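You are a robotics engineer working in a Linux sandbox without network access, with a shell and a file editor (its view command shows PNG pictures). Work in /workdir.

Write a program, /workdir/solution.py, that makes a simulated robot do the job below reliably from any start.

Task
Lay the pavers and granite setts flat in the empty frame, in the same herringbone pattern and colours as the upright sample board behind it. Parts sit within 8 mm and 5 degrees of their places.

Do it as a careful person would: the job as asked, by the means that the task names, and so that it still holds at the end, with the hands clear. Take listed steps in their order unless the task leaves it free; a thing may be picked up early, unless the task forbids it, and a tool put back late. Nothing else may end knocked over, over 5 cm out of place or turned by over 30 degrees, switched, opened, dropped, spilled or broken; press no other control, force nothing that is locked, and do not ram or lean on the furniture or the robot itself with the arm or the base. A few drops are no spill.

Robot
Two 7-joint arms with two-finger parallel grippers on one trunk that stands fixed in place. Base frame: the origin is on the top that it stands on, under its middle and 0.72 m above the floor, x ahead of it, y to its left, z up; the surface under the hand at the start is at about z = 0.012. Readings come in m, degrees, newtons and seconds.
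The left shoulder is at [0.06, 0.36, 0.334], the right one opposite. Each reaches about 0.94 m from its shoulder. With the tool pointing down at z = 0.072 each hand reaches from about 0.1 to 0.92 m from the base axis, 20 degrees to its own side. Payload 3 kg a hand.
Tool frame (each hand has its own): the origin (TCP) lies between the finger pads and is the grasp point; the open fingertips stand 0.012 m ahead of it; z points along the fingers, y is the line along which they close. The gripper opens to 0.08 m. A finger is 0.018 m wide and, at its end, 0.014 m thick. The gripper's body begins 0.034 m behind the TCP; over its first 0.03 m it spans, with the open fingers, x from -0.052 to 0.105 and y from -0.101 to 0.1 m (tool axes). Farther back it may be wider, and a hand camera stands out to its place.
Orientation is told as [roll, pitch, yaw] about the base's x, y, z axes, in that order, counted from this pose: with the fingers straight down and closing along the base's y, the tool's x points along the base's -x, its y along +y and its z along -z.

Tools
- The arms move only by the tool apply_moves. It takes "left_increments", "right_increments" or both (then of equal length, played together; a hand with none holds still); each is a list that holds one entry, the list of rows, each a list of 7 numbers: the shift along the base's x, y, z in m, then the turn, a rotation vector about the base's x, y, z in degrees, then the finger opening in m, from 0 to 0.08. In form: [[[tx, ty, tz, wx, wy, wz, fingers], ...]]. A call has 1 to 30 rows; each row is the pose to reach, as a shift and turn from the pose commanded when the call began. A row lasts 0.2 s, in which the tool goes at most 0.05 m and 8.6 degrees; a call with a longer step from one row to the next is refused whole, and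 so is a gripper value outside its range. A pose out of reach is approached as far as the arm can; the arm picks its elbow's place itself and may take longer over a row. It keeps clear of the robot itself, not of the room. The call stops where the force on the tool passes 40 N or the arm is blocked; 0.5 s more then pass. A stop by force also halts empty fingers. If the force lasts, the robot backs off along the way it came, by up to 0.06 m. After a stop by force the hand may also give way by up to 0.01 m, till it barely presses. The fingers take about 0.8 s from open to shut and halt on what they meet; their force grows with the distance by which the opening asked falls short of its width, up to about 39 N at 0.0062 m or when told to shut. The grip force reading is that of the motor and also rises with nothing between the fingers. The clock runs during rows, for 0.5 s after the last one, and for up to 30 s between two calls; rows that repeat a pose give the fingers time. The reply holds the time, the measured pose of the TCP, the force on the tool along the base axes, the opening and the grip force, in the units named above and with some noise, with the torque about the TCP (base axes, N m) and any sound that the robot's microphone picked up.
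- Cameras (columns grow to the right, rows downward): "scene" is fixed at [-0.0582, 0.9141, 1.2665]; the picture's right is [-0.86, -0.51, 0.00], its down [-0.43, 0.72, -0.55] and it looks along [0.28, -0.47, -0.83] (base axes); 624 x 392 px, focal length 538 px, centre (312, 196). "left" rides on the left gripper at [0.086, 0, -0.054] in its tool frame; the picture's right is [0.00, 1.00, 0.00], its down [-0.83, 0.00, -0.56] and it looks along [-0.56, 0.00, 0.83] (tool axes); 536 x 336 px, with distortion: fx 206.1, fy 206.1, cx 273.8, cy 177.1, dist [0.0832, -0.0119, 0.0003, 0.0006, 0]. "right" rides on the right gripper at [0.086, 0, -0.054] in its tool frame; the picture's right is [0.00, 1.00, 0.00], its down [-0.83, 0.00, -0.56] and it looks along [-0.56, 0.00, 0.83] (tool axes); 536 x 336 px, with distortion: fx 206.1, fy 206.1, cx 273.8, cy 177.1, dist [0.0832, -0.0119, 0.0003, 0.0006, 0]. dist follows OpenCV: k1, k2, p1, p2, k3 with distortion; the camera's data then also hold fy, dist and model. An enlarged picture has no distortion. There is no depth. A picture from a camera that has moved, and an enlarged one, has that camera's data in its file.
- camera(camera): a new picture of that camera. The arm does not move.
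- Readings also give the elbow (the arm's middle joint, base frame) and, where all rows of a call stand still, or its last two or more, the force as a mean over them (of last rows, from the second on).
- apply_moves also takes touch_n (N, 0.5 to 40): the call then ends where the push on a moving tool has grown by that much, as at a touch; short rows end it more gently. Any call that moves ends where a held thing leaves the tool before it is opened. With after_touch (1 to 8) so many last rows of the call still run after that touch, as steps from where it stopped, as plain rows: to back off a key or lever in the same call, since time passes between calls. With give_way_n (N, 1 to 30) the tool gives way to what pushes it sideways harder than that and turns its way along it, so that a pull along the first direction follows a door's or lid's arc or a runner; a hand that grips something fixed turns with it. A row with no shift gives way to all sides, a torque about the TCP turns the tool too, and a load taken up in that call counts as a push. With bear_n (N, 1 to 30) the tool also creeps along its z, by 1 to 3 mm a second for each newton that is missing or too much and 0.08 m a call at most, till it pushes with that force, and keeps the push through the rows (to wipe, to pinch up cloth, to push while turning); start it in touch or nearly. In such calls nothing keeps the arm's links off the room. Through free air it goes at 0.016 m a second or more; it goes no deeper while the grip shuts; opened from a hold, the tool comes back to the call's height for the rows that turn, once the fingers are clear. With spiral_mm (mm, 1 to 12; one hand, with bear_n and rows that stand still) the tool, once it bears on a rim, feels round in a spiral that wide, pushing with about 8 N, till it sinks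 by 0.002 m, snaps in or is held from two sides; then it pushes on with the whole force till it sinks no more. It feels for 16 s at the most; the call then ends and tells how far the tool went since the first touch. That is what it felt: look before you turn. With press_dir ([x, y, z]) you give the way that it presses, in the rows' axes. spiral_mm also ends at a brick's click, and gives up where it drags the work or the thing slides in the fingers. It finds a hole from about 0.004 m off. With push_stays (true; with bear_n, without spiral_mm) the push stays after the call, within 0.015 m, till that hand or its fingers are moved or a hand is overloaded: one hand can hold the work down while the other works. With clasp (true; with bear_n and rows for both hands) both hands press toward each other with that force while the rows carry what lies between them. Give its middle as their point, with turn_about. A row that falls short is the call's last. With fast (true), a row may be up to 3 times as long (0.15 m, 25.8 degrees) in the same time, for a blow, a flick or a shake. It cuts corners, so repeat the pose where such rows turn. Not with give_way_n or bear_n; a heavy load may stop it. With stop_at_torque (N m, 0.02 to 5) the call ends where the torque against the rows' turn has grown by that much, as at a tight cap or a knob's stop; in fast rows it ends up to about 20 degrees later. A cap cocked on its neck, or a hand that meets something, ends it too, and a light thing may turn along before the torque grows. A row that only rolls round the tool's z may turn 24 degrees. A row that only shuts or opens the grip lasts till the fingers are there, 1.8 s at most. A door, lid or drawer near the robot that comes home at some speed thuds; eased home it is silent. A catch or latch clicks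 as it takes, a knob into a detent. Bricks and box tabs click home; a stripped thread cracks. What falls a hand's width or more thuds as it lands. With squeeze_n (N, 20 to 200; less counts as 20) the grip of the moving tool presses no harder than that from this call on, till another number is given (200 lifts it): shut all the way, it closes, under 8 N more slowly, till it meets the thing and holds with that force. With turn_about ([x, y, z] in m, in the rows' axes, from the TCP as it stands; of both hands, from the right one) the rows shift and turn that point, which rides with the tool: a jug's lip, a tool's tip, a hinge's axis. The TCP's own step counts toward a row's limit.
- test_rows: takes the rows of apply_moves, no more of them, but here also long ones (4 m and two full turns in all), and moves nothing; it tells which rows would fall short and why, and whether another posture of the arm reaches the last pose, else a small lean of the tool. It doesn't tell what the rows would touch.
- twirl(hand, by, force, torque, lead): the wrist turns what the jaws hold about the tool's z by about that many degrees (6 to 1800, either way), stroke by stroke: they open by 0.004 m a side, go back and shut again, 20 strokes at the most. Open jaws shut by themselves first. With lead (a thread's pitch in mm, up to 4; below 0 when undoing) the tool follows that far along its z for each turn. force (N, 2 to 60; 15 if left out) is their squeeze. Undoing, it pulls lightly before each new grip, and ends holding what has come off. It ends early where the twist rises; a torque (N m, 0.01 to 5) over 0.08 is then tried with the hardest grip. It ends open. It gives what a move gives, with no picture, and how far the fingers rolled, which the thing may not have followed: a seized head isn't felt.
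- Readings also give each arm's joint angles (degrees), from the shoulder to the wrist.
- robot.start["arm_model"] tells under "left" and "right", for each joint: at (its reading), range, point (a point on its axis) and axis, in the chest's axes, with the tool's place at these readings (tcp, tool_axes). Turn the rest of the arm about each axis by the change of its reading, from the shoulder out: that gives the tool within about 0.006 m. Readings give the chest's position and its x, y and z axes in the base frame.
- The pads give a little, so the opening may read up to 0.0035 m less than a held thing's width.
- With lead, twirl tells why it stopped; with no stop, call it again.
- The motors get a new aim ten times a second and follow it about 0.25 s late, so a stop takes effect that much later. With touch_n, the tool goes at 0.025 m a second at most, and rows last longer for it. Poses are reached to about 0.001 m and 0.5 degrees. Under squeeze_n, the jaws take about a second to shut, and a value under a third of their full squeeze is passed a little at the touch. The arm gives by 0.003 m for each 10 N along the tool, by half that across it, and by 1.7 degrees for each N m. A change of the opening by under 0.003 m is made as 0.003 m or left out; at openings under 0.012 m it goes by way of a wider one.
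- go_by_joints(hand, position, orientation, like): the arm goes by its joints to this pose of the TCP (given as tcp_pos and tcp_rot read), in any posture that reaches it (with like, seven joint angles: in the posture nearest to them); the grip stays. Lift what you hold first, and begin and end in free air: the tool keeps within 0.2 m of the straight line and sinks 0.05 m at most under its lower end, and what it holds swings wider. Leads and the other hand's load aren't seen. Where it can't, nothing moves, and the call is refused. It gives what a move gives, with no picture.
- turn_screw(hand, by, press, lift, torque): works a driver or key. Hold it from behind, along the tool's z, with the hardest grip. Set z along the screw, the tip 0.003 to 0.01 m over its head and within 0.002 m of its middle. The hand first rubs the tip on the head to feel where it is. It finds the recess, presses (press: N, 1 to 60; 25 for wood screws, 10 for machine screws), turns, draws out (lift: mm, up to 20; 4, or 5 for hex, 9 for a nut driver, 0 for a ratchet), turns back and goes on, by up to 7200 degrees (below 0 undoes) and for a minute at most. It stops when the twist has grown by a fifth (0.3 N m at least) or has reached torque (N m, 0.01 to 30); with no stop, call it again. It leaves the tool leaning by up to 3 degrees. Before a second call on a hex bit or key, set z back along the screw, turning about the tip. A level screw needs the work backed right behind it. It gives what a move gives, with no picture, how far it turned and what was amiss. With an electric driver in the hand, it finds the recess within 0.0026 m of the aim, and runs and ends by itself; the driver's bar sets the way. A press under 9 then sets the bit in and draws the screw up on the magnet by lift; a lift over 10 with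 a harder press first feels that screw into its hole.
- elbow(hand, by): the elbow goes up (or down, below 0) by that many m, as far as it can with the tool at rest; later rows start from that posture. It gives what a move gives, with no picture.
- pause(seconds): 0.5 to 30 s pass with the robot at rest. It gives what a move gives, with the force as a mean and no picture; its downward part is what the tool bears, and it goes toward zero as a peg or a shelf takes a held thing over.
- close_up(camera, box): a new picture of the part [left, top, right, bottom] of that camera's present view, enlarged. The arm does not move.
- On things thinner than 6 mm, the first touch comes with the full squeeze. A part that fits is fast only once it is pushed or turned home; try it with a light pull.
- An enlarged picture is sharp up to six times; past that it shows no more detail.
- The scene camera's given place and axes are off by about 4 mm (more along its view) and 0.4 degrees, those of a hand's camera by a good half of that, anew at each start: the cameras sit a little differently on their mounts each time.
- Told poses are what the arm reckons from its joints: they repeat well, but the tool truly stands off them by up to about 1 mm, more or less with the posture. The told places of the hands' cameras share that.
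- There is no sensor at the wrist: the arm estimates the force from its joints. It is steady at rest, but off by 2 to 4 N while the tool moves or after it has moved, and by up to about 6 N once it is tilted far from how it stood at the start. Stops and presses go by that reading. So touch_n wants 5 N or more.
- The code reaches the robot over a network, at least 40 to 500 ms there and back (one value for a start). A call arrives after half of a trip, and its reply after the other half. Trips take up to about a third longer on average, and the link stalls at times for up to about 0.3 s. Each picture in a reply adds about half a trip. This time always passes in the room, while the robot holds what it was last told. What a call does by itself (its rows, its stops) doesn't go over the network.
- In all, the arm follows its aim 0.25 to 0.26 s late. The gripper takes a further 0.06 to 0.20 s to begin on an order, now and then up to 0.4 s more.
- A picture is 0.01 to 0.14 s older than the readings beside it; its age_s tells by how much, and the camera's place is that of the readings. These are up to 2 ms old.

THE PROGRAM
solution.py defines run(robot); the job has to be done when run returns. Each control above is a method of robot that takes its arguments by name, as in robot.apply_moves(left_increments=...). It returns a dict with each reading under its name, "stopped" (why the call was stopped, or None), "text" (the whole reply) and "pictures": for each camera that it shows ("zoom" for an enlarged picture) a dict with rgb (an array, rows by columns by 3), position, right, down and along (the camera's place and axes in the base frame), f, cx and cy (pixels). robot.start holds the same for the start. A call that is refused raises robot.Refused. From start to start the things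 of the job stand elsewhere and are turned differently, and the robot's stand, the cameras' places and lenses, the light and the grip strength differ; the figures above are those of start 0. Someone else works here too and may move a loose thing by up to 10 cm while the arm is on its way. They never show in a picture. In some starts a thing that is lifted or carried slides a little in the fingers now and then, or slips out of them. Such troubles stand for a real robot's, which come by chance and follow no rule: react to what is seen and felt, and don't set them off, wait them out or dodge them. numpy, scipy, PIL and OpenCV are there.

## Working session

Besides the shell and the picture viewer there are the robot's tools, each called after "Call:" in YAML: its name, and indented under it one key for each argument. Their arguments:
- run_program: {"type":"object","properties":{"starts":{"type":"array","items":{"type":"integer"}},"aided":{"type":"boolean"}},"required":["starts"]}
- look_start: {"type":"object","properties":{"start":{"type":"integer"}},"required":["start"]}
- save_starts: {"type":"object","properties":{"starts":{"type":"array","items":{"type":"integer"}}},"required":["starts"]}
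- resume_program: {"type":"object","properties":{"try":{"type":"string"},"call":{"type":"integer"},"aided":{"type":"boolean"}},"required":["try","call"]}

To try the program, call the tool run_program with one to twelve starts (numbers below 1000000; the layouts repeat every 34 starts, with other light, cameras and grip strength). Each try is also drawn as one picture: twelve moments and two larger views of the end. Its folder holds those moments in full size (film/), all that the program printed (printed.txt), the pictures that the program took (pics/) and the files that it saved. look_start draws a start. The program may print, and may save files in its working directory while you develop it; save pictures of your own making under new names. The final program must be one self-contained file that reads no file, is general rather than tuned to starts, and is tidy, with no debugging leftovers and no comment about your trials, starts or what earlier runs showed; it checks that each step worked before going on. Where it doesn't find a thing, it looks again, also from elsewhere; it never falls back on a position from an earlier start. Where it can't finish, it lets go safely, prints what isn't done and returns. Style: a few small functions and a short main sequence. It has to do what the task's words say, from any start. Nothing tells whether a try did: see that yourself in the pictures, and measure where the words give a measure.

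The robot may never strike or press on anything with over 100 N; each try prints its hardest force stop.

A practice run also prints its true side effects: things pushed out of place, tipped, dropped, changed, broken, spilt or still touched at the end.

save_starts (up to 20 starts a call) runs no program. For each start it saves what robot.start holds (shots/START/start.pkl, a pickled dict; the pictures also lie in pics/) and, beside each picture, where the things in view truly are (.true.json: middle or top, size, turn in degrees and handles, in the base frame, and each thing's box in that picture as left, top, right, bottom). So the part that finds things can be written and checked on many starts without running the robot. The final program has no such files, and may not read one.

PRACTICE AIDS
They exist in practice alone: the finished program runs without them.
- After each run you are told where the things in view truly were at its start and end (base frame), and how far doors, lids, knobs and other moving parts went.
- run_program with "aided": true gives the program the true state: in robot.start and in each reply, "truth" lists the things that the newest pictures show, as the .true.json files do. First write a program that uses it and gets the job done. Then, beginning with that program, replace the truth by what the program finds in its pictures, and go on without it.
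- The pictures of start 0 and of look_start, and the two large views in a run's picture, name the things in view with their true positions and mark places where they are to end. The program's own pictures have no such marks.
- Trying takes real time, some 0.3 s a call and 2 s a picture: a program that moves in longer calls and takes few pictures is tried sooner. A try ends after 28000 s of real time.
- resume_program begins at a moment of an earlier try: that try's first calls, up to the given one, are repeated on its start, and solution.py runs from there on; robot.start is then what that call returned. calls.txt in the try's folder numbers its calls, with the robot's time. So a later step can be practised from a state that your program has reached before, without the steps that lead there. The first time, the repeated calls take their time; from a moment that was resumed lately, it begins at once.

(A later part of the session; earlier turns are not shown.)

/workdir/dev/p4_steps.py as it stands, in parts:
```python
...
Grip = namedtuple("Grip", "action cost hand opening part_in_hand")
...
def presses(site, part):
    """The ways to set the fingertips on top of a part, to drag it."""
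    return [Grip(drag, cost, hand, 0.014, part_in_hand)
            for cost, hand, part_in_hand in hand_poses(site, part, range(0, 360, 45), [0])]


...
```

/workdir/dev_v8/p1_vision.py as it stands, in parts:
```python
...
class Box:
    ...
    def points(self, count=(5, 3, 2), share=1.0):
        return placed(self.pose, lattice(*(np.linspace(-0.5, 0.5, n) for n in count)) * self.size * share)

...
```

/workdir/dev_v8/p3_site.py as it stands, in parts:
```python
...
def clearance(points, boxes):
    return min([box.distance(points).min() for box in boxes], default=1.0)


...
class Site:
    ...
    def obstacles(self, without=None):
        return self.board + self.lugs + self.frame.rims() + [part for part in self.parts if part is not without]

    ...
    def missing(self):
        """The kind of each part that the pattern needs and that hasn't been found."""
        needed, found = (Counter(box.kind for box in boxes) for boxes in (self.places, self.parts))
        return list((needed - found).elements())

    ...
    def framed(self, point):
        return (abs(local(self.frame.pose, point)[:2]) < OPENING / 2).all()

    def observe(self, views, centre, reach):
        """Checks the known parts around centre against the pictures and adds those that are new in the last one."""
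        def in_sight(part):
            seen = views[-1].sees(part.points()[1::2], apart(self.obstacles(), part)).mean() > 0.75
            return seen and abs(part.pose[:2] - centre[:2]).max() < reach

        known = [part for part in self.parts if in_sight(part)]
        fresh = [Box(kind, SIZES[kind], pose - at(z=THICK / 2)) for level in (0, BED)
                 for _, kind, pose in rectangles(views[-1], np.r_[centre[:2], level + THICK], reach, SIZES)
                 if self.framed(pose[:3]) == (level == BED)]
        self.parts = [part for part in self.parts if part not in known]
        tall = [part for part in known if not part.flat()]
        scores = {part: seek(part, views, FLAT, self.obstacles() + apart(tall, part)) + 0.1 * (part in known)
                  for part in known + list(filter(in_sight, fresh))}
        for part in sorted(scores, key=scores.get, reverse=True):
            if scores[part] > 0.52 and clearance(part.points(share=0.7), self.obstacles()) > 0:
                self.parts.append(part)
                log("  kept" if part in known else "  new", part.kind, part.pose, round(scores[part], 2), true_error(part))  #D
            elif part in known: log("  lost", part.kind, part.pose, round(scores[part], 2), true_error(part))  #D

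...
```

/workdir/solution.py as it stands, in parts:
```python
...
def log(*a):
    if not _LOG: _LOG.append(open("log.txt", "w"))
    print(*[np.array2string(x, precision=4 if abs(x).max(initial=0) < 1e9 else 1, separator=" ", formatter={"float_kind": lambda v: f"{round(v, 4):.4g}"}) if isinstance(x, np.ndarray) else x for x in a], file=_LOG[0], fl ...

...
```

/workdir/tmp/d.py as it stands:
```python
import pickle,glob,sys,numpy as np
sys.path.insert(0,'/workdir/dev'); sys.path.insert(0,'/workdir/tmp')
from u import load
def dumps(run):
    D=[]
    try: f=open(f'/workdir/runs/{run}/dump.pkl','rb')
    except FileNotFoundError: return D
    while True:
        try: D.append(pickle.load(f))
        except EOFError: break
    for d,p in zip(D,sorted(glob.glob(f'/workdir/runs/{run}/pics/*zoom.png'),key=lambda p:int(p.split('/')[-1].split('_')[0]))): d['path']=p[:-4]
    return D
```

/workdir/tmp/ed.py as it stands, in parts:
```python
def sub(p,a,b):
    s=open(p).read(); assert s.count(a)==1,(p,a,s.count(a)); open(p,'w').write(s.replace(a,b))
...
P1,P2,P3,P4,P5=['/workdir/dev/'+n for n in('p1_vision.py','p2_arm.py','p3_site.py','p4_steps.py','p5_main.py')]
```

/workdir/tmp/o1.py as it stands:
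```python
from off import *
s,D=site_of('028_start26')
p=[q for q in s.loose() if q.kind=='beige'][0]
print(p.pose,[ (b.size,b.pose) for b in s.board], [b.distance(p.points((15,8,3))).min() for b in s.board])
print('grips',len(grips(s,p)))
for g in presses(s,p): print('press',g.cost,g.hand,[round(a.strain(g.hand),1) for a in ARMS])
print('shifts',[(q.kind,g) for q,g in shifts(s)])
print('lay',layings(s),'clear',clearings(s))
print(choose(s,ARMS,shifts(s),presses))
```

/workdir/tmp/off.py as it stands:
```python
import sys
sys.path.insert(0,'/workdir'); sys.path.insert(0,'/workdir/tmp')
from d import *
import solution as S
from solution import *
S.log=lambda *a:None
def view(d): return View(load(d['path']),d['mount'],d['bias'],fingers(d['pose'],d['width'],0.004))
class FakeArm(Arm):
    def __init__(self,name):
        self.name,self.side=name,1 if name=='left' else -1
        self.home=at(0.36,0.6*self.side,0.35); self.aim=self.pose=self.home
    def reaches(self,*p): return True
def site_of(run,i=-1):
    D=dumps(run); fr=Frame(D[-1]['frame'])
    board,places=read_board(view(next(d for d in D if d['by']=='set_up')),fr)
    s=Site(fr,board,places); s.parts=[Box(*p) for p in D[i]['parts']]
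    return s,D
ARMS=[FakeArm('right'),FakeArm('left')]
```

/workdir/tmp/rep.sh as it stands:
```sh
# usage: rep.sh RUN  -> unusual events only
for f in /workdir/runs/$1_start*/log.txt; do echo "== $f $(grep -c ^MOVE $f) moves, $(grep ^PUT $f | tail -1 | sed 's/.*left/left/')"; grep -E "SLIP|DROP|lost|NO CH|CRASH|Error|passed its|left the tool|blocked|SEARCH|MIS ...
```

```bash
cd /workdir; bash tmp/rep.sh 029 190 40; for s in 26 60 94; do echo "=== $s"; grep -A16 "^CHOOSE drag" runs/029_start$s/log.txt | grep -v "kept [rg]" | cut -c1-230; done
```

```text
== /workdir/runs/029_start26/log.txt 22 moves, left 0
  lost grey [0.1649 0.15 0.015 0 0 27.03] 0.15 
MISSING [] []
MOVE shifts
  lost beige [0.6041 0.35 0.015 0 0 0.0359] 0.39 TRUE [-1.9 21.   0.  -5. ] t0
MISSING [] []
MOVE shifts
  right to [0.4211 -0.1929 0.0365 0 0 45.73] 0.014 w 0.0137 [1.2, 0.4, -0.7] STOP 12   passed its limit at 40 N (the readin 664.0
MOVE shifts
  lost beige [0.3512 -0.0849 0.027 0 0 89.58] 0.17 
MISSING [] []
  right to [0.422 -0.2329 0.0915 0 0 1.37] 0 w 0.0274 [0.7, 0.5, -1.8] STOP 3  the held thing left the tool; the commanded pose is now the 718.9
SLIPPED [0.4227 -0.2329 0.0912 0.1 0.2 1.4] 0.0274
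MISSING [] []
== /workdir/runs/029_start59/log.txt 17 moves, left 0
  lost beige [0.5011 -0.0721 0.027 0 0 100.7] 0.3 
MISSING [] []
== /workdir/runs/029_start60/log.txt 21 moves, left 0
  left to [0.5037 0.5185 0.0915 0 0 -78.94] 0 w 0.03 [1.2, 1.2, 0.7] STOP 3  the held thing left the tool; the commanded pose is now the  245.0
SLIPPED [0.5035 0.5183 0.0925 0.1 0.2 -78.9] 0.03
MISSING [] []
  left to [0.3933 0.3222 0.0915 0 0 4.652] 0 w 0.0316 [1.6, 1.3, -0.3] STOP 3  the held thing left the tool; the commanded pose is now the  348.3
SLIPPED [0.3923 0.3219 0.0911 0 -0.1 4.6] 0.0316
MISSING [] []
  left to [0.3979 0.319 0.0915 0 0 -0.7376] 0 w 0.0187 [1.9, 1.3, 0.3] STOP 3  the held thing left the tool; the commanded pose is now the  381.5
SLIPPED [0.3977 0.3192 0.0915 0.1 -0.1 -0.6] 0.0187
MISSING [] []
MOVE shifts
  lost beige [0.5956 0.3307 0.015 0 0 4.213] 0.36 TRUE [-14.4  -0.3   0.   -5.8] t0
MISSING [] []
== /workdir/runs/029_start94/log.txt 22 moves, left 0
MOVE shifts
  left to [0.5896 0.3505 0.0449 -0.2 -27.1 -84.33] 0.014 w 0.0144 [1.2, 0.7, -1.0] STOP 7   passed its limit at 40 N (the readings 520.2
MOVE shifts
MOVE shifts
MOVE shifts
  lost beige [0.3416 -0.0854 0.027 0 0 91.97] 0.17 
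MISSING [] []
MOVE nudges
=== 26
CHOOSE drag left beige [0.6511 0.2839 0.015 0 0 5.518] grip [-0.0071 -0 -0.0272 27 0 90] 0.014 2.93 to [0.5911 0.3439 0.015 0 0 5.518]
MOVE shifts
  left to [0.6466 0.3305 0.1227 0 -27 -84.48] 0.07 err [0.3085 -0.5812 -0.6906 -0.2 -0.1 0.1823] w 0.0698 [-0.3, 1.8, 0.6]  496.8
  picture 70
  kept beige [0.6518 0.2841 0.015 0 0 5.641] 0.78 TRUE [0.8 1.1 0.  0.6] t0
  left to [0.6508 0.2937 0.0496 -0 -27 -84.36] 0.014 err [-0.2995 -0.0292 -0.4281 0.1 0 -0.1406] w 0.0137 [1.1, 2.1, 1.7]  498.9
  left to [0.6514 0.2873 0.0372 -0 -27 -84.36] 0.014 err [0.1757 3.696 7.846 0 0 -0.1406] w 0.0137 [0.9, 2.6, 2.3] STOP 9 (left hand): the force on the tool changed by as much as was asked; the c 501.3
  left to [0.591 0.3508 0.045 0 -27 -84.62] 0.014 err [0.0363 0.2035 -0.4 0 0 0.1229] w 0.0137 [0.8, 1.3, 0.1]  505.9
  left to [0.591 0.3509 0.13 0 -27 -84.6] 0.014 err [-0.471 0.4628 -0.5 0.1 0.1 0.0983] w 0.0137 [0.6, 1.4, 1.1]  507.3
  left to [0.591 0.3509 0.1299 0.02 -26.98 -84.58] 0.08 err [-0.571 0.3628 0.1 0.08 -0.02 0.0787] w 0.0792 [0.8, 2.1, 1.0]  509.4
  picture 71
  lost beige [0.6041 0.35 0.015 0 0 0.0359] 0.39 TRUE [-1.9 21.   0.  -5. ] t0
  left to [0.621 0.3509 0.16 0 0 0] 0.08 err [0.129 0.1628 0.2 -0.1 0 0] w 0.0792 [-0.7, 0.9, 1.5]  514.6
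  picture 72
  new beige [0.6063 0.3301 0.015 0 0 5.113] 0.57 TRUE [0.3 1.1 0.  0.1] t0
  left to [0.591 0.3509 0.16 0 0 -90] 0.08 err [-0.071 -0.4372 -0.3 0 0.1 -0.1] w 0.0792 [-1.4, 1.2, 1.2]  519.9
  picture 73
--
CHOOSE drag right red [0.4213 -0.1933 0.015 0 0 1.066] grip [0 0 -0.0275 0 0 -45] 0.014 0.0 to [0.4213 -0.2333 0.015 0 0 1.066]
MOVE shifts
  right to [0.4213 -0.1933 0.1325 0 0 46.07] 0.07 err [0.3883 -0.1008 -0.3 0 -0.1 0.0344] w 0.0698 [2.0, 0.5, -1.2]  658.8
  picture 91
  new beige [0.35 -0.0926 0.027 0 0 90.91] 0.55 
  right to [0.4211 -0.1929 0.0505 0 0 45.73] 0.014 err [0.2389 -0.3623 -0.3 0 0 -0.0332] w 0.0137 [1.4, 0.1, -0.4]  661.1
  right to [0.4211 -0.1929 0.0365 0 0 45.73] 0.014 err [-0.3611 0.2377 5.8 0 0 -0.1332] w 0.0137 [1.2, 0.4, -0.7] STOP 12 (right hand): the force on the tool passed its limit at 40 N (the readin 664.0
  right to [0.421 -0.2331 0.0423 0 0 45.93] 0.014 err [0.3494 0.4615 0.2 0 -0.1 0.1677] w 0.0137 [1.2, 1.9, 0.1]  668.2
  right to [0.421 -0.233 0.13 0 -0.02 45.97] 0.014 err [-0.3205 0.2692 0 0 -0.08 0.1341] w 0.0137 [1.3, -0.1, -0.3]  669.6
  right to [0.421 -0.233 0.13 0 -0.036 45.99] 0.08 err [0.4795 -0.2308 -0.2 0 -0.064 0.2073] w 0.0796 [1.2, 0.4, -1.3]  671.3
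  picture 92
PUT red [0.2112 0.956 0 0 0 0.4867] True left 2
  right to [0.36 -0.6 0.35 0 0 0] 0.08 err [0.8 -0.4 -0.1 0 -0.2 0.1] w 0.0796 [1.9, -0.7, 0.5]  676.4
CHOOSE drag left beige [0.35 -0.0926 0.027 0 0 90.91] grip [0 0 -0.0275 0 0 135] 0.014 0.0 to [0.35 -0.0326 0.027 0 0 90.91]
MOVE shifts
  left to [0.35 -0.0926 0.1445 0 0 -44.09] 0.07 err [-1.089 0.0517 0 0.2 0.1 -0.1141] w 0.0698 [1.0, 0.0, 0.5]  682.8
  picture 93
  kept beige [0.4269 -0.0004 0.027 0 0 0.9228] 0.95 TRUE [-0.1 -0.4 -0.  -0.1] t0
  lost beige [0.3512 -0.0849 0.027 0 0 89.58] 0.17 
  left to [0.3498 -0.0926 0.1445 0.04 0.02 -44.11] 0.07 err [-0.571 0.2414 0 0.16 0.08 0.0087] w 0.0698 [1.0, 0.0, 0.5]  684.3
  left to [0.3498 -0.0926 0.1445 0.072 0.036 -44.11] 0.08 err [-0.571 0.1414 -0.1 0.128 0.064 0.007] w 0.0799 [1.0, -0.1, 0.5]  685.8
  picture 94
  kept beige [0.427 -0.0004 0.027 0 0 0.8461] 0.95 TRUE [ 0.  -0.4 -0.  -0.2] t0
  kept beige [0.477 -0.0512 0.027 0 0 0.4543] 0.91 TRUE [ 0.   0.8 -0.   0.5] t0
  left to [0.3798 -0.0926 0.16 0 0 0] 0.08 err [-0.671 -0.0586 -0.3 -0.1 -0.1 0.1] w 0.0799 [0.9, 1.2, 0.5]  689.0
  picture 95
=== 60
CHOOSE drag left beige [0.6508 0.2841 0.015 0 0 5.121] grip [-0.0071 -0 -0.0272 27 0 90] 0.014 2.93 to [0.5908 0.3441 0.015 0 0 5.121]
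MOVE shifts
  left to [0.6466 0.3308 0.1227 -0 -27 -84.88] 0.07 err [0.085 -0.3254 -0.8906 -0.3 -0 0.0789] w 0.0698 [2.4, 2.4, 1.0]  555.3
  picture 85
  kept beige [0.6513 0.2824 0.015 0 0 5.586] 0.85 TRUE [ 0.3 -0.6  0.   0.6] t0
  left to [0.6504 0.292 0.0496 0 -27 -84.41] 0.014 err [-0.1797 -0.7571 -0.4281 -0.3 -0.1 0.1136] w 0.0137 [3.6, 1.7, 0.1]  557.4
  left to [0.651 0.2857 0.0372 0 -27 -84.41] 0.014 err [-0.1984 4.369 8.946 -0.2 -0.1 0.1136] w 0.0137 [2.4, 2.8, 2.0] STOP 8 (left hand): the force on the tool changed by as much as was asked; the c 559.5
  left to [0.5903 0.3518 0.0461 -0.2 -27.1 -84.77] 0.014 err [-1.029 -0.0869 -0.2 0.3 0 -0.2347] w 0.0137 [3.4, 3.2, 0.1]  564.1
  left to [0.5901 0.3517 0.13 -0.14 -27.1 -84.81] 0.014 err [-0.9232 -0.1695 0.1 0.34 0 -0.1877] w 0.0137 [3.3, 1.5, 0.0]  565.5
  left to [0.5901 0.3517 0.13 -0.072 -27.1 -84.85] 0.08 err [0.1768 -0.3695 -0.42 0.172 0 -0.1502] w 0.08 [2.7, 2.9, -0.1]  567.2
  picture 86
  new beige [0.6098 0.3306 0.015 0 0 9.898] 0.61 TRUE [-0.2 -0.4  0.  -0.1] t0
  lost beige [0.5956 0.3307 0.015 0 0 4.213] 0.36 TRUE [-14.4  -0.3   0.   -5.8] t0
  left to [0.6201 0.3517 0.16 0 0 0] 0.08 err [0.2768 -0.0695 -0.1 0.1 0.1 0.1] w 0.08 [1.4, 1.9, -0.2]  572.3
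  picture 87
  kept beige [0.6099 0.3314 0.015 0 0 9.886] 0.74 TRUE [-0.1  0.4  0.  -0.1] t0
  left to [0.5901 0.3517 0.16 0 0 -90] 0.08 err [-0.2232 -0.1695 -0.5 -0.1 0 -0.2] w 0.08 [0.3, 2.4, 0.7]  577.6
=== 94
CHOOSE drag left beige [0.65 0.2838 0.015 0 0 5.623] grip [-0.0071 -0 -0.0272 27 0 90] 0.014 2.93 to [0.59 0.3438 0.015 0 0 5.623]
MOVE shifts
  left to [0.6454 0.3305 0.1227 0 -27 -84.38] 0.07 err [0.3134 0.4079 0.1094 0.1 0.2 -0.023] w 0.0699 [-1.4, 0.6, -1.9]  513.0
  picture 64
  kept beige [0.6508 0.2832 0.015 0 0 5.258] 0.8 TRUE [-0.2  0.2  0.   0.3] t0
  left to [0.65 0.2928 0.0496 -0 -27 -84.74] 0.014 err [-0.174 0.0173 -0.0281 -0.1 -0.2 0.0421] w 0.0144 [1.3, -0.4, 0.4]  515.5
  left to [0.6505 0.2864 0.0372 -0 -27 -84.74] 0.014 err [-0.0565 3.446 7.746 -0.2 -0.1 0.0421] w 0.0144 [1.3, 0.6, -0.2] STOP 9 (left hand): the force on the tool changed by as much as was asked; the c 518.0
  left to [0.5896 0.3505 0.0449 -0.2 -27.1 -84.33] 0.014 err [44.52 -42.66 0.2 0 0 -0.3651] w 0.0144 [1.2, 0.7, -1.0] STOP 7 (left hand): the force on the tool passed its limit at 40 N (the readings 520.2
  left to [0.6341 0.3079 0.13 -0.2 -27.1 -84.7] 0.014 err [0.7 -0.6 -0.1 0 -0.1 0] w 0.0144 [1.9, 0.0, -2.5]  521.7
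  left to [0.6341 0.3079 0.13 -0.2 -27.12 -84.7] 0.08 err [0.8 -0.6 -0.38 0 -0.08 0] w 0.0794 [1.9, 0.0, -2.4]  523.8
  picture 65
  kept beige [0.6455 0.2902 0.015 0 0 4.963] 0.8 TRUE [-0.5  0.2  0.  -0. ] t0
PUT beige [49.99 -58.81 0 0 0 -0.6605] True left 6
CHOOSE drag left beige [0.6455 0.2902 0.015 0 0 4.963] grip [0.0045 -0 -0.0297 15 0 90] 0.014 2.42 to [0.5855 0.3302 0.015 0 0 4.963]
MOVE shifts
  left to [0.6424 0.3254 0.1294 -0 -15 -85.04] 0.07 err [0.4685 -0.8943 -0.3333 0.2 -0 -0.1625] w 0.0695 [0.8, 0.3, 0.3]  529.0
  picture 66
  kept beige [0.6455 0.29 0.015 0 0 4.952] 0.82 TRUE [-0.5  0.   0.  -0. ] t0
  left to [0.6443 0.3041 0.0502 0 -15 -85.05] 0.014 err [-0.0167 -0.8958 -0.1274 0.3 -0 -0.1515] w 0.0144 [0.4, 0.2, -0.9]  531.7
  left to [0.6446 0.3005 0.0367 0 -15 -85.05] 0.014 err [0.4705 1.114 7.596 0.3 -0 -0.1515] w 0.0144 [0.8, 0.0, 1.5] STOP 10 (left hand): the force on the tool changed by as much as was asked; the  534.5
  left to [0.585 0.3417 0.0443 0.3 -15 -85.19] 0.014 err [-0.2511 -0.2549 -0.1 0 0 -0.011] w 0.0144 [2.0, -0.6, 0.2]  539.0
  left to [0.585 0.3417 0.13 0.3 -15 -85.19] 0.014 err [-0.3009 0.396 -0.1 -0.1 0 0.0912] w 0.0144 [2.3, -0.6, -1.5]  540.6
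  left to [0.585 0.3417 0.13 0.28 -15 -85.17] 0.08 err [-0.2009 0.396 -0.38 -0.08 -0.1 0.073] w 0.0802 [2.2, -0.6, -1.5]  542.6
  picture 67
  kept beige [0.5863 0.3298 0.015 0 0 4.728] 0.73 TRUE [-0.7  0.8  0.  -0.3] t0
PUT beige [0.7743 -0.4423 0 0 0 -0.235] True left 6
CHOOSE carry left beige [0.5863 0.3298 0.015 0 0 4.728] grip [0.0122 0 -0.0105 0 0 0] 0.064 0.23 to [0.4754 -0.0524 0.027 0 0 0.117]
MOVE layings
  left to [0.5741 0.3288 0.1155 0 0 4.728] 0.07 err [-0.5958 0.0496 -0.5 0.1 0 0.0725] w 0.0699 [0.4, 0.2, 1.3]  548.9
  picture 68
--
CHOOSE drag right red [0.4214 -0.1939 0.015 0 0 0.9357] grip [0 0 -0.0275 0 0 -45] 0.014 0.0 to [0.4214 -0.2339 0.015 0 0 0.9357]
MOVE shifts
  right to [0.4214 -0.1939 0.1325 0 0 45.94] 0.07 err [0.4022 0.3955 -0.1 -0.3 0.1 -0.2357] w 0.0699 [-1.7, -1.7, -0.3]  693.6
  picture 84
  new beige [0.3494 -0.0927 0.027 0 0 90.22] 0.53 
  right to [0.4207 -0.1934 0.0505 0 0 45.89] 0.014 err [0.461 -0.3217 -0.4 -0.4 -0.1 -0.1882] w 0.0144 [-1.2, -1.7, -0.3]  696.4
  right to [0.4207 -0.1934 0.0365 0 0 45.89] 0.014 err [0.461 -0.1217 5.7 -0.4 -0.1 -0.1882] w 0.0144 [-2.1, -0.2, 0.5] STOP 12 (right hand): the force on the tool changed by as much as was asked; the 699.5
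  right to [0.4219 -0.234 0.0422 -0.4 -0.1 45.75] 0.014 err [0.0412 -0.1828 -0.2 0.4 0.1 -0.0475] w 0.0144 [0.5, 1.9, 0.0]  704.1
  right to [0.4219 -0.2341 0.13 -0.32 -0.08 45.74] 0.014 err [-0.467 0.0538 -0.4 0.32 0.08 -0.038] w 0.0144 [-1.1, 0.5, -0.3]  705.8
  right to [0.4219 -0.2341 0.1299 -0.256 -0.064 45.73] 0.08 err [-0.267 0.0538 0.08 0.256 0.064 -0.0304] w 0.0802 [-2.2, -1.4, -0.9]  708.1
  picture 85
PUT red [0.2718 -0.083 0 0 0 0.0317] True left 2
  right to [0.36 -0.6 0.35 0 0 0] 0.08 err [-0.4 0.2 0.2 0.2 0.1 0.3] w 0.0802 [-1.1, -1.2, 0.4]  713.7
CHOOSE drag left beige [0.3494 -0.0927 0.027 0 0 90.22] grip [0 0 -0.0275 0 0 135] 0.014 0.0 to [0.3494 -0.0327 0.027 0 0 90.22]
MOVE shifts
  left to [0.3494 -0.0927 0.1445 0 0 -44.78] 0.07 err [0.0396 -0.3467 -0.3 0.2 0 0.184] w 0.0699 [4.0, -0.9, 0.5]  720.5
  picture 86
  kept beige [0.4248 -0.0006 0.027 0 0 0.6251] 0.96 TRUE [-0.2 -0.6 -0.   0.6] t0
  lost beige [0.3416 -0.0854 0.027 0 0 91.97] 0.17 
  left to [0.3494 -0.0928 0.1444 0.04 0 -44.75] 0.07 err [0.3317 -0.0774 -0.14 0.16 0 0.1472] w 0.0699 [4.1, -1.0, 0.6]  722.5
  left to [0.3494 -0.0928 0.1444 0.072 0 -44.72] 0.08 err [0.3317 -0.1774 -0.212 0.128 0 0.1178] w 0.0798 [4.0, -1.0, 0.6]  724.1
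  picture 87
  kept beige [0.4249 -0.0006 0.027 0 0 0.5606] 0.96 TRUE [-0.1 -0.6 -0.   0.6] t0
  kept beige [0.4759 -0.0515 0.027 0 0 0.0303] 0.95 TRUE [-0.1 -0.5 -0.   0. ] t0
  left to [0.3794 -0.0928 0.16 0 0 0] 0.08 err [-0.1683 0.0226 -0.3 -0.1 0.2 0] w 0.0798 [2.0, -1.6, 0.1]  727.8
  picture 88
--
CHOOSE drag left red [0.3994 -0.0739 0.027 0 0 -90.06] grip [0 0 -0.0275 0 0 -45] 0.014 0.0 to [0.4001 -0.0782 0.027 0 0 -89.88]
MOVE nudges
  left to [0.3994 -0.0739 0.1445 0 0 -45.06] 0.07 err [0.1036 -0.2797 -0.7 -0.2 0.2 -0.0427] w 0.0699 [0.6, 0.6, 1.0]  790.2
  picture 95
  kept beige [0.4253 -0.0007 0.027 0 0 0.3672] 0.99 TRUE [-0.7 -0.7 -0.   0.4] t0
  kept beige [0.4759 -0.0518 0.027 0 0 0.079] 0.94 TRUE [-0.1 -0.8 -0.   0.1] t0
  left to [0.3997 -0.0779 0.0625 0 0 -45.44] 0.014 err [-0.4856 0.0722 -1 -0.2 0.3 0.0401] w 0.0141 [2.8, -0.6, 2.0]  793.5
  left to [0.3997 -0.0779 0.0485 0 0 -45.44] 0.014 err [0.3144 0.0722 5.7 -0.2 0.3 0.0401] w 0.0141 [1.2, -0.6, 1.1] STOP 11 (left hand): the force on the tool changed by as much as was asked; the  796.5
  left to [0.4004 -0.0781 0.0542 -0.2 0.3 -44.84] 0.014 err [-0.281 0.0106 0 0.1 0 -0.0571] w 0.0141 [1.9, -1.4, 1.3]  798.8
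  left to [0.4003 -0.0781 0.13 -0.18 0.3 -44.85] 0.014 err [-0.3248 0.0085 -0.4 0.08 -0.3 -0.0457] w 0.0141 [1.2, 0.2, -0.4]  800.2
  left to [0.4003 -0.0781 0.1299 -0.164 0.24 -44.86] 0.08 err [-0.5248 -0.1915 0.48 0.064 -0.24 -0.0366] w 0.0798 [0.9, 0.7, 0.0]  802.2
  picture 96
```

```bash
cd /workdir && cat > tmp/ph.py <<'E'
import glob,re,sys,numpy as np
def nums(s): return [float(x) for x in re.findall(r'-?\d+\.?\d*(?:e-?\d+)?',s)]
rows=[]
for f in sorted(sum([glob.glob(f'/workdir/runs/{r}_start*/log.txt') for r in sys.argv[1:]],[])):
    for l in open(f):
        m=re.match(r'  (new|kept) (\w+) \[([^\]]*)\] ([\d.]+) ?(TRUE)?',l)
        if m:
            p=nums(m[3]); rows.append((f.split('/')[-2],m[1],m[2],p,float(m[4]),bool(m[5])))
for st in ('new','kept'):
  for kind in ('beige','red','grey'):
    for fr in (True,False):
        S=[r for r in rows if r[1]==st and r[2]==kind and (r[3][2]>0.02)==fr]
        t=[r[4] for r in S if r[5]]; n=[r[4] for r in S if not r[5]]
        print(st,kind,'frame' if fr else 'table','true',len(t),np.percentile(t,[0,1,5,50]).round(2) if t else '', 'untrue',len(n),sorted(n)[:14])
for r in rows:
    if r[3][2]>0.02 and r[4]<0.68: print(r)
E
python3 tmp/ph.py 014 021 025 028 029
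```

```text
new beige frame true 0  untrue 3 [0.53, 0.55, 0.62]
new beige table true 165 [0.53 0.55 0.56 0.66] untrue 2 [0.55, 0.56]
new red frame true 0  untrue 0 []
new red table true 188 [0.59 0.64 0.66 0.72] untrue 0 []
new grey frame true 1 [0.69 0.69 0.69 0.69] untrue 2 [0.69, 0.72]
new grey table true 160 [0.54 0.57 0.61 0.68] untrue 30 [0.61, 0.61, 0.61, 0.62, 0.62, 0.62, 0.64, 0.64, 0.66, 0.66, 0.66, 0.66, 0.66, 0.66]
kept beige frame true 1145 [0.54 0.77 0.83 0.93] untrue 0 []
kept beige table true 395 [0.55 0.61 0.66 0.76] untrue 0 []
kept red frame true 1166 [0.75 0.79 0.82 0.91] untrue 0 []
kept red table true 500 [0.73 0.76 0.79 0.86] untrue 0 []
kept grey frame true 829 [0.59 0.75 0.8  0.91] untrue 187 [0.67, 0.76, 0.77, 0.77, 0.77, 0.77, 0.78, 0.79, 0.79, 0.79, 0.8, 0.8, 0.8, 0.8]
kept grey table true 551 [0.65 0.71 0.73 0.81] untrue 55 [0.71, 0.72, 0.72, 0.72, 0.72, 0.73, 0.73, 0.74, 0.74, 0.74, 0.75, 0.75, 0.75, 0.75]
('014_start14', 'kept', 'grey', [0.5019, 0.2047, 0.027, 0.0, 0.0, 90.32], 0.67, False)
('014_start19', 'kept', 'grey', [0.4988, -0.0004, 0.027, 0.0, 0.0, 4.455], 0.59, True)
('021_start35', 'kept', 'beige', [0.48, 0.1513, 0.027, 0.0, 0.0, 7.934], 0.54, True)
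('021_start35', 'kept', 'beige', [0.3722, 0.051, 0.027, 0.0, 0.0, 5.713], 0.64, True)
('029_start26', 'new', 'beige', [0.35, -0.0926, 0.027, 0.0, 0.0, 90.91], 0.55, False)
('029_start59', 'new', 'beige', [0.4951, -0.0866, 0.027, 0.0, 0.0, 90.98], 0.62, False)
('029_start59', 'kept', 'beige', [0.4742, 0.1548, 0.027, 0.0, 0.0, 0.431], 0.57, True)
('029_start60', 'kept', 'grey', [0.5049, -0.104, 0.027, 0.0, 0.0, 1.161], 0.67, True)
('029_start94', 'new', 'beige', [0.3494, -0.0927, 0.027, 0.0, 0.0, 90.22], 0.53, False)
```

```bash
cd /workdir && cat > tmp/e3.py <<'E'
from ed import *
sub(P3,'''            if scores[part] > 0.52 and clearance(part.points(share=0.7), self.obstacles()) > 0:
''','''            doubtful = self.framed(part.pose[:3]) and part.kind not in self.missing()  # bare bed can look like a paver
            if scores[part] > (0.66 if doubtful else 0.52) and clearance(part.points(share=0.7), self.obstacles()) > 0:
''')
sub(P4,'''    return [Grip(drag, cost, hand, 0.014, part_in_hand)
''','''    return [Grip(drag, cost + abs(part_in_hand[3:5]).sum() / 10, hand, 0.014, part_in_hand)
''')
E
cd tmp && python3 e3.py && cd .. && python3 dev/build.py && cd tmp && python3 o1.py | tail -7 | cut -c1-400
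```

```text
986 lines
press 6.400000000000001 [  0.6506   0.2841   0.0425   0.     -27.     -84.6495] [np.float64(59.4), np.float64(0.4)]
press 5.630400000000002 [  0.65     0.2901   0.0425   0.     -27.     -84.6495] [np.float64(61.2), np.float64(0.4)]
press 4.9216 [  0.6495   0.296    0.0425   0.     -15.     -84.6495] [np.float64(51.0), np.float64(0.4)]
press 6.321600000000002 [  0.6495   0.296    0.0425   0.     -27.     -84.6495] [np.float64(62.9), np.float64(0.4)]
shifts [('beige', array([0.5906, 0.3441, 0.015 , 0.    , 0.    , 5.3505]))]
lay [(<solution.Box object at 0x7ffa29933850>, array([ 0.4753, -0.0517,  0.027 ,  0.    ,  0.    , -0.0025]))] clear []
(<off.FakeArm object at 0x7ffa369cc410>, <solution.Box object at 0x7ffa29933850>, Grip(action=<function drag at 0x7ffa29518ea0>, cost=np.float64(4.9216), hand=array([  0.6495,   0.296 ,   0.0425,   0.    , -15.    , -84.6495]), opening=0.014, part_in_hand=array([ 0.0045, -0.    , -0.0297, 15.    ,  0.    , 90.    ])), array([0.5906, 0.3441, 0.015 , 0.    , 0.    , 5.3505]))
```

Call:
run_program:
  starts: [128,61,54,55,58,62,64,65]
  aided: true

```text
start 128: the program ran to its end; ended at 727 s after 484 calls; force stops 1, the hardest at 40 N; side effects: none; picture: runs/030_start128/film.png
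truly, at the start (base frame, m): granite sett middle [0.258, 0.09, 0.015], turned -94.0 degrees; beige paver middle [0.58, -0.406, 0.015], turned 11.0 degrees; beige paver middle [0.571, -0.212, 0.015], turned 23.0 degrees; granite sett middle [0.254, 0.001, 0.015], turned -106.0 degrees; red paver middle [0.381, 0.434, 0.015], turned 11.0 degrees; red paver middle [0.504, 0.518, 0.015], turned 101.0 degrees; red paver middle [0.394, 0.322, 0.015], turned 5.0 degrees; red paver middle [0.422, -0.194, 0.015], turned 1.0 degrees; granite sett middle [0.18, 0.139, 0.015], turned -70.0 degrees; beige paver middle [0.294, 0.54, 0.015], turned -176.0 degrees; beige paver middle [0.651, 0.283, 0.015], turned 5.0 degrees; beige paver middle [0.577, -0.316, 0.015], turned -4.0 degrees; granite sett middle [0.177, 0.027, 0.015], turned -175.0 degrees; granite sett middle [0.143, 0.219, 0.015], turned 14.0 degrees; red paver middle [0.399, -0.432, 0.015], turned 162.0 degrees; red paver middle [0.413, -0.319, 0.015], turned -10.0 degrees
truly, at the end (base frame, m): granite sett middle [0.504, -0.104, 0.027], turned -90.0 degrees; beige paver middle [0.426, 0.205, 0.027], turned 0.0 degrees; beige paver middle [0.476, 0.153, 0.027], turned 0.0 degrees; granite sett middle [0.451, -0.105, 0.027], turned -90.0 degrees; red paver middle [0.346, 0.179, 0.027], turned -90.0 degrees; red paver middle [0.503, 0.024, 0.027], turned 90.0 degrees; red paver middle [0.4, 0.127, 0.027], turned -90.0 degrees; red paver middle [0.35, -0.026, 0.027], turned 91.0 degrees; granite sett middle [0.503, 0.204, 0.027], turned 180.0 degrees; beige paver middle [0.426, -0.001, 0.027], turned 180.0 degrees; beige paver middle [0.477, -0.052, 0.027], turned 0.0 degrees; beige paver middle [0.375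, 0.051, 0.027], turned -1.0 degrees; granite sett middle [0.349, 0.102, 0.027], turned 180.0 degrees; granite sett middle [0.348, -0.105, 0.027], turned -93.0 degrees; red paver middle [0.401, -0.078, 0.027], turned -90.0 degrees; red paver middle [0.452, 0.076, 0.027], turned 90.0 degrees
All parts are laid.

start 61: the program ran to its end; ended at 684 s after 466 calls; force stops 0; side effects: none; picture: runs/030_start61/film.png
truly, at the start (base frame, m): granite sett middle [0.194, 0.148, 0.015], turned -86.0 degrees; beige paver middle [0.514, -0.379, 0.015], turned 26.0 degrees; beige paver middle [0.505, -0.145, 0.015], turned 27.0 degrees; granite sett middle [0.228, 0.069, 0.015], turned -97.0 degrees; red paver middle [0.365, 0.455, 0.015], turned 1.0 degrees; red paver middle [0.514, 0.497, 0.015], turned 126.0 degrees; red paver middle [0.352, 0.384, 0.015], turned 0.0 degrees; red paver middle [0.373, -0.166, 0.015], turned -22.0 degrees; granite sett middle [0.202, 0.226, 0.015], turned -90.0 degrees; beige paver middle [0.28, 0.566, 0.015], turned 2.0 degrees; beige paver middle [0.513, 0.344, 0.015], turned -156.0 degrees; beige paver middle [0.513, -0.291, 0.015], turned 0.0 degrees; granite sett middle [0.187, -0.047, 0.015], turned -76.0 degrees; granite sett middle [0.083, 0.196, 0.015], turned -66.0 degrees; red paver middle [0.336, -0.341, 0.015], turned -11.0 degrees; red paver middle [0.341, -0.256, 0.015], turned 5.0 degrees
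truly, at the end (base frame, m): granite sett middle [0.453, -0.053, 0.027], turned 180.0 degrees; beige paver middle [0.428, 0.204, 0.027], turned 0.0 degrees; beige paver middle [0.378, 0.256, 0.027], turned 0.0 degrees; granite sett middle [0.298, 0.152, 0.027], turned -90.0 degrees; red paver middle [0.351, -0.03, 0.027], turned -91.0 degrees; red paver middle [0.454, 0.074, 0.027], turned 90.0 degrees; red paver middle [0.299, 0.024, 0.027], turned 89.0 degrees; red paver middle [0.402, 0.126, 0.027], turned -90.0 degrees; granite sett middle [0.403, -0.053, 0.027], turned -90.0 degrees; beige paver middle [0.377, 0.049, 0.027], turned 0.0 degrees; beige paver middle [0.428, -0.002, 0.027], turned 180.0 degrees; beige paver middle [0.324, 0.101, 0.027], turned 0.0 degrees; granite sett middle [0.453, 0.152, 0.027], turned 0.0 degrees; granite sett middle [0.298, -0.054, 0.027], turned -180.0 degrees; red paver middle [0.3, 0.229, 0.027], turned -90.0 degrees; red paver middle [0.352, 0.178, 0.027], turned -90.0 degrees
All parts are laid.

start 54: the program ran to its end; ended at 684 s after 411 calls; force stops 0; side effects: none; picture: runs/030_start54/film.png
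truly, at the start (base frame, m): granite sett middle [0.211, 0.084, 0.015], turned -102.0 degrees; beige paver middle [0.564, -0.415, 0.015], turned -12.0 degrees; beige paver middle [0.564, -0.21, 0.015], turned 21.0 degrees; granite sett middle [0.2, 0.006, 0.015], turned -95.0 degrees; red paver middle [0.386, 0.399, 0.015], turned 8.0 degrees; red paver middle [0.619, 0.432, 0.015], turned -32.0 degrees; red paver middle [0.399, 0.31, 0.015], turned -4.0 degrees; red paver middle [0.392, -0.221, 0.015], turned 14.0 degrees; granite sett middle [0.196, 0.176, 0.015], turned -98.0 degrees; beige paver middle [0.368, 0.489, 0.015], turned 19.0 degrees; beige paver middle [0.515, 0.341, 0.015], turned -87.0 degrees; beige paver middle [0.583, -0.304, 0.015], turned 12.0 degrees; granite sett middle [0.249, -0.078, 0.015], turned -65.0 degrees; granite sett middle [0.249, 0.276, 0.015], turned -117.0 degrees; red paver middle [0.336, -0.381, 0.015], turned -4.0 degrees; red paver middle [0.432, -0.301, 0.015], turned -2.0 degrees
truly, at the end (base frame, m): granite sett middle [0.504, 0.204, 0.027], turned -180.0 degrees; beige paver middle [0.426, 0.204, 0.027], turned 0.0 degrees; beige paver middle [0.376, 0.051, 0.027], turned 0.0 degrees; granite sett middle [0.503, -0.106, 0.027], turned -180.0 degrees; red paver middle [0.349, -0.026, 0.027], turned -90.0 degrees; red paver middle [0.503, 0.024, 0.027], turned -90.0 degrees; red paver middle [0.402, -0.08, 0.027], turned -90.0 degrees; red paver middle [0.4, 0.127, 0.027], turned 90.0 degrees; granite sett middle [0.503, 0.101, 0.027], turned 179.0 degrees; beige paver middle [0.478, -0.052, 0.027], turned 0.0 degrees; beige paver middle [0.477, 0.153, 0.027], turned 0.0 degrees; beige paver middle [0.427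, -0.002, 0.027], turned 0.0 degrees; granite sett middle [0.453, -0.105, 0.027], turned -88.0 degrees; granite sett middle [0.35, -0.105, 0.027], turned 89.0 degrees; red paver middle [0.452, 0.076, 0.027], turned -90.0 degrees; red paver middle [0.346, 0.179, 0.027], turned 90.0 degrees
All parts are laid.

start 55: the program ran to its end; ended at 693 s after 430 calls; force stops 0; side effects: none; picture: runs/030_start55/film.png
truly, at the start (base frame, m): granite sett middle [0.257, -0.013, 0.015], turned -111.0 degrees; beige paver middle [0.55, -0.528, 0.015], turned 10.0 degrees; beige paver middle [0.534, -0.289, 0.015], turned -10.0 degrees; granite sett middle [0.25, -0.101, 0.015], turned -83.0 degrees; red paver middle [0.343, 0.313, 0.015], turned -17.0 degrees; red paver middle [0.558, 0.324, 0.015], turned -159.0 degrees; red paver middle [0.352, 0.204, 0.015], turned -2.0 degrees; red paver middle [0.348, -0.297, 0.015], turned -40.0 degrees; granite sett middle [0.17, -0.03, 0.015], turned -78.0 degrees; beige paver middle [0.344, 0.428, 0.015], turned 128.0 degrees; beige paver middle [0.527, 0.195, 0.015], turned -18.0 degrees; beige paver middle [0.565, -0.432, 0.015], turned -10.0 degrees; granite sett middle [0.25, -0.17, 0.015], turned -88.0 degrees; granite sett middle [0.238, 0.157, 0.015], turned 166.0 degrees; red paver middle [0.306, -0.48, 0.015], turned 7.0 degrees; red paver middle [0.422, -0.401, 0.015], turned 0.0 degrees
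truly, at the end (base frame, m): granite sett middle [0.452, -0.204, 0.027], turned -90.0 degrees; beige paver middle [0.426, 0.105, 0.027], turned 0.0 degrees; beige paver middle [0.375, -0.05, 0.027], turned 0.0 degrees; granite sett middle [0.503, -0.204, 0.027], turned 0.0 degrees; red paver middle [0.35, 0.08, 0.027], turned -90.0 degrees; red paver middle [0.503, -0.075, 0.027], turned 90.0 degrees; red paver middle [0.401, -0.178, 0.027], turned 89.0 degrees; red paver middle [0.402, 0.028, 0.027], turned -90.0 degrees; granite sett middle [0.348, 0.002, 0.027], turned -90.0 degrees; beige paver middle [0.478, -0.152, 0.027], turned 180.0 degrees; beige paver middle [0.427, -0.101, 0.027], turned 0.0 degrees; beige paver middle [0.478, 0.055, 0.027], turned 0.0 degrees; granite sett middle [0.346, -0.204, 0.027], turned -90.0 degrees; granite sett middle [0.504, 0.002, 0.027], turned 89.0 degrees; red paver middle [0.348, -0.126, 0.027], turned 90.0 degrees; red paver middle [0.453, -0.024, 0.027], turned 89.0 degrees
All parts are laid.

start 58: the program ran to its end; ended at 750 s after 466 calls; force stops 0; side effects: none; picture: runs/030_start58/film.png
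truly, at the start (base frame, m): granite sett middle [0.202, 0.195, 0.015], turned -77.0 degrees; beige paver middle [0.54, -0.322, 0.015], turned 5.0 degrees; beige paver middle [0.588, -0.13, 0.015], turned -6.0 degrees; granite sett middle [0.26, 0.121, 0.015], turned -89.0 degrees; red paver middle [0.4, 0.504, 0.015], turned -11.0 degrees; red paver middle [0.675, 0.538, 0.015], turned 38.0 degrees; red paver middle [0.406, 0.402, 0.015], turned -15.0 degrees; red paver middle [0.443, -0.127, 0.015], turned -8.0 degrees; granite sett middle [0.244, 0.277, 0.015], turned -128.0 degrees; beige paver middle [0.545, 0.533, 0.015], turned 4.0 degrees; beige paver middle [0.568, 0.406, 0.015], turned 7.0 degrees; beige paver middle [0.582, -0.212, 0.015], turned 5.0 degrees; granite sett middle [0.247, 0.003, 0.015], turned 59.0 degrees; granite sett middle [0.253, 0.4, 0.015], turned 145.0 degrees; red paver middle [0.357, -0.321, 0.015], turned -30.0 degrees; red paver middle [0.324, -0.212, 0.015], turned -5.0 degrees
truly, at the end (base frame, m): granite sett middle [0.504, 0.202, 0.027], turned 180.0 degrees; beige paver middle [0.427, 0.306, 0.027], turned 0.0 degrees; beige paver middle [0.478, 0.049, 0.027], turned 0.0 degrees; granite sett middle [0.503, 0.306, 0.027], turned -90.0 degrees; red paver middle [0.453, 0.177, 0.027], turned -90.0 degrees; red paver middle [0.401, 0.229, 0.027], turned 90.0 degrees; red paver middle [0.347, 0.074, 0.027], turned -89.0 degrees; red paver middle [0.503, 0.126, 0.027], turned 90.0 degrees; granite sett middle [0.453, -0.006, 0.027], turned 89.0 degrees; beige paver middle [0.478, 0.255, 0.027], turned 0.0 degrees; beige paver middle [0.375, 0.152, 0.027], turned 1.0 degrees; beige paver middle [0.426, 0.101, 0.027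], turned 0.0 degrees; granite sett middle [0.349, 0.203, 0.027], turned 89.0 degrees; granite sett middle [0.348, -0.006, 0.027], turned 178.0 degrees; red paver middle [0.35, 0.281, 0.027], turned -90.0 degrees; red paver middle [0.402, 0.024, 0.027], turned -89.0 degrees
All parts are laid.

start 62: the program ran to its end; ended at 684 s after 401 calls; force stops 0; side effects: none; picture: runs/030_start62/film.png
truly, at the start (base frame, m): granite sett middle [0.219, 0.141, 0.015], turned -81.0 degrees; beige paver middle [0.542, -0.366, 0.015], turned 37.0 degrees; beige paver middle [0.558, -0.152, 0.015], turned 20.0 degrees; granite sett middle [0.258, 0.067, 0.015], turned -76.0 degrees; red paver middle [0.474, 0.458, 0.015], turned 1.0 degrees; red paver middle [0.605, 0.534, 0.015], turned -34.0 degrees; red paver middle [0.371, 0.382, 0.015], turned -8.0 degrees; red paver middle [0.425, -0.175, 0.015], turned -11.0 degrees; granite sett middle [0.222, 0.229, 0.015], turned -166.0 degrees; beige paver middle [0.315, 0.561, 0.015], turned 29.0 degrees; beige paver middle [0.619, 0.36, 0.015], turned 93.0 degrees; beige paver middle [0.598, -0.261, 0.015], turned 9.0 degrees; granite sett middle [0.211, -0.025, 0.015], turned -114.0 degrees; granite sett middle [0.254, 0.328, 0.015], turned -54.0 degrees; red paver middle [0.377, -0.336, 0.015], turned -4.0 degrees; red paver middle [0.42, -0.265, 0.015], turned -2.0 degrees
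truly, at the end (base frame, m): granite sett middle [0.504, 0.152, 0.027], turned 180.0 degrees; beige paver middle [0.426, 0.254, 0.027], turned 0.0 degrees; beige paver middle [0.477, -0.002, 0.027], turned 0.0 degrees; granite sett middle [0.348, 0.151, 0.027], turned -90.0 degrees; red paver middle [0.453, 0.126, 0.027], turned -90.0 degrees; red paver middle [0.503, 0.074, 0.027], turned -90.0 degrees; red paver middle [0.401, 0.178, 0.027], turned -91.0 degrees; red paver middle [0.349, 0.228, 0.027], turned 90.0 degrees; granite sett middle [0.452, -0.055, 0.027], turned 90.0 degrees; beige paver middle [0.426, 0.049, 0.027], turned 0.0 degrees; beige paver middle [0.478, 0.204, 0.027], turned 180.0 degrees; beige paver middle [0.376, 0.101, 0.027], turned 1.0 degrees; granite sett middle [0.502, -0.055, 0.027], turned -90.0 degrees; granite sett middle [0.35, -0.055, 0.027], turned -88.0 degrees; red paver middle [0.349, 0.023, 0.027], turned 90.0 degrees; red paver middle [0.401, -0.028, 0.027], turned 90.0 degrees
All parts are laid.

start 64: the program ran to its end; ended at 778 s after 453 calls; force stops 0; side effects: none; picture: runs/030_start64/film.png
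truly, at the start (base frame, m): granite sett middle [0.205, 0.092, 0.015], turned -79.0 degrees; beige paver middle [0.571, -0.4, 0.015], turned 26.0 degrees; beige paver middle [0.563, -0.188, 0.015], turned 8.0 degrees; granite sett middle [0.226, 0.015, 0.015], turned -73.0 degrees; red paver middle [0.387, 0.41, 0.015], turned -7.0 degrees; red paver middle [0.627, 0.506, 0.015], turned 32.0 degrees; red paver middle [0.398, 0.29, 0.015], turned 18.0 degrees; red paver middle [0.42, -0.214, 0.015], turned 23.0 degrees; granite sett middle [0.238, 0.162, 0.015], turned -90.0 degrees; beige paver middle [0.441, 0.488, 0.015], turned 8.0 degrees; beige paver middle [0.546, 0.271, 0.015], turned -13.0 degrees; beige paver middle [0.557, -0.267, 0.015], turned 0.0 degrees; granite sett middle [0.224, -0.077, 0.015], turned -76.0 degrees; granite sett middle [0.27, 0.322, 0.015], turned -99.0 degrees; red paver middle [0.335, -0.401, 0.015], turned -28.0 degrees; red paver middle [0.415, -0.305, 0.015], turned -2.0 degrees
truly, at the end (base frame, m): granite sett middle [0.504, 0.102, 0.027], turned -180.0 degrees; beige paver middle [0.426, 0.205, 0.027], turned 0.0 degrees; beige paver middle [0.427, -0.001, 0.027], turned 0.0 degrees; granite sett middle [0.501, -0.106, 0.027], turned 1.0 degrees; red paver middle [0.504, 0.024, 0.027], turned -90.0 degrees; red paver middle [0.452, 0.075, 0.027], turned 90.0 degrees; red paver middle [0.347, -0.026, 0.027], turned 91.0 degrees; red paver middle [0.401, 0.128, 0.027], turned 90.0 degrees; granite sett middle [0.347, 0.101, 0.027], turned -178.0 degrees; beige paver middle [0.478, 0.154, 0.027], turned 0.0 degrees; beige paver middle [0.477, -0.053, 0.027], turned 0.0 degrees; beige paver middle [0.374, 0.051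, 0.027], turned 1.0 degrees; granite sett middle [0.503, 0.204, 0.027], turned 0.0 degrees; granite sett middle [0.348, -0.105, 0.027], turned -177.0 degrees; red paver middle [0.4, -0.077, 0.027], turned -90.0 degrees; red paver middle [0.348, 0.179, 0.027], turned 90.0 degrees
All parts are laid.

start 65: the program ran to its end; ended at 689 s after 435 calls; force stops 0; side effects: none; picture: runs/030_start65/film.png
truly, at the start (base frame, m): granite sett middle [0.209, 0.094, 0.015], turned 127.0 degrees; beige paver middle [0.566, -0.376, 0.015], turned 1.0 degrees; beige paver middle [0.584, -0.2, 0.015], turned 71.0 degrees; granite sett middle [0.217, 0.016, 0.015], turned -84.0 degrees; red paver middle [0.378, 0.396, 0.015], turned -1.0 degrees; red paver middle [0.553, 0.429, 0.015], turned -2.0 degrees; red paver middle [0.388, 0.317, 0.015], turned -5.0 degrees; red paver middle [0.427, -0.208, 0.015], turned 9.0 degrees; granite sett middle [0.247, 0.175, 0.015], turned -89.0 degrees; beige paver middle [0.392, 0.468, 0.015], turned 0.0 degrees; beige paver middle [0.542, 0.341, 0.015], turned -28.0 degrees; beige paver middle [0.543, -0.306, 0.015], turned 3.0 degrees; granite sett middle [0.266, -0.069, 0.015], turned -87.0 degrees; granite sett middle [0.208, 0.262, 0.015], turned -102.0 degrees; red paver middle [0.346, -0.408, 0.015], turned -3.0 degrees; red paver middle [0.345, -0.315, 0.015], turned -25.0 degrees
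truly, at the end (base frame, m): granite sett middle [0.504, 0.205, 0.027], turned 1.0 degrees; beige paver middle [0.375, 0.051, 0.027], turned 0.0 degrees; beige paver middle [0.427, 0.205, 0.027], turned 0.0 degrees; granite sett middle [0.503, 0.103, 0.027], turned 180.0 degrees; red paver middle [0.401, -0.077, 0.027], turned -89.0 degrees; red paver middle [0.504, 0.026, 0.027], turned -90.0 degrees; red paver middle [0.351, 0.179, 0.027], turned -90.0 degrees; red paver middle [0.401, 0.128, 0.027], turned 90.0 degrees; granite sett middle [0.35, 0.101, 0.027], turned -90.0 degrees; beige paver middle [0.478, -0.05, 0.027], turned 0.0 degrees; beige paver middle [0.478, 0.155, 0.027], turned 0.0 degrees; beige paver middle [0.427, 0.0, 0.027], turned 0.0 degrees; granite sett middle [0.453, -0.102, 0.027], turned -89.0 degrees; granite sett middle [0.347, -0.107, 0.027], turned 90.0 degrees; red paver middle [0.349, -0.026, 0.027], turned 90.0 degrees; red paver middle [0.453, 0.077, 0.027], turned -90.0 degrees
All parts are laid.
```

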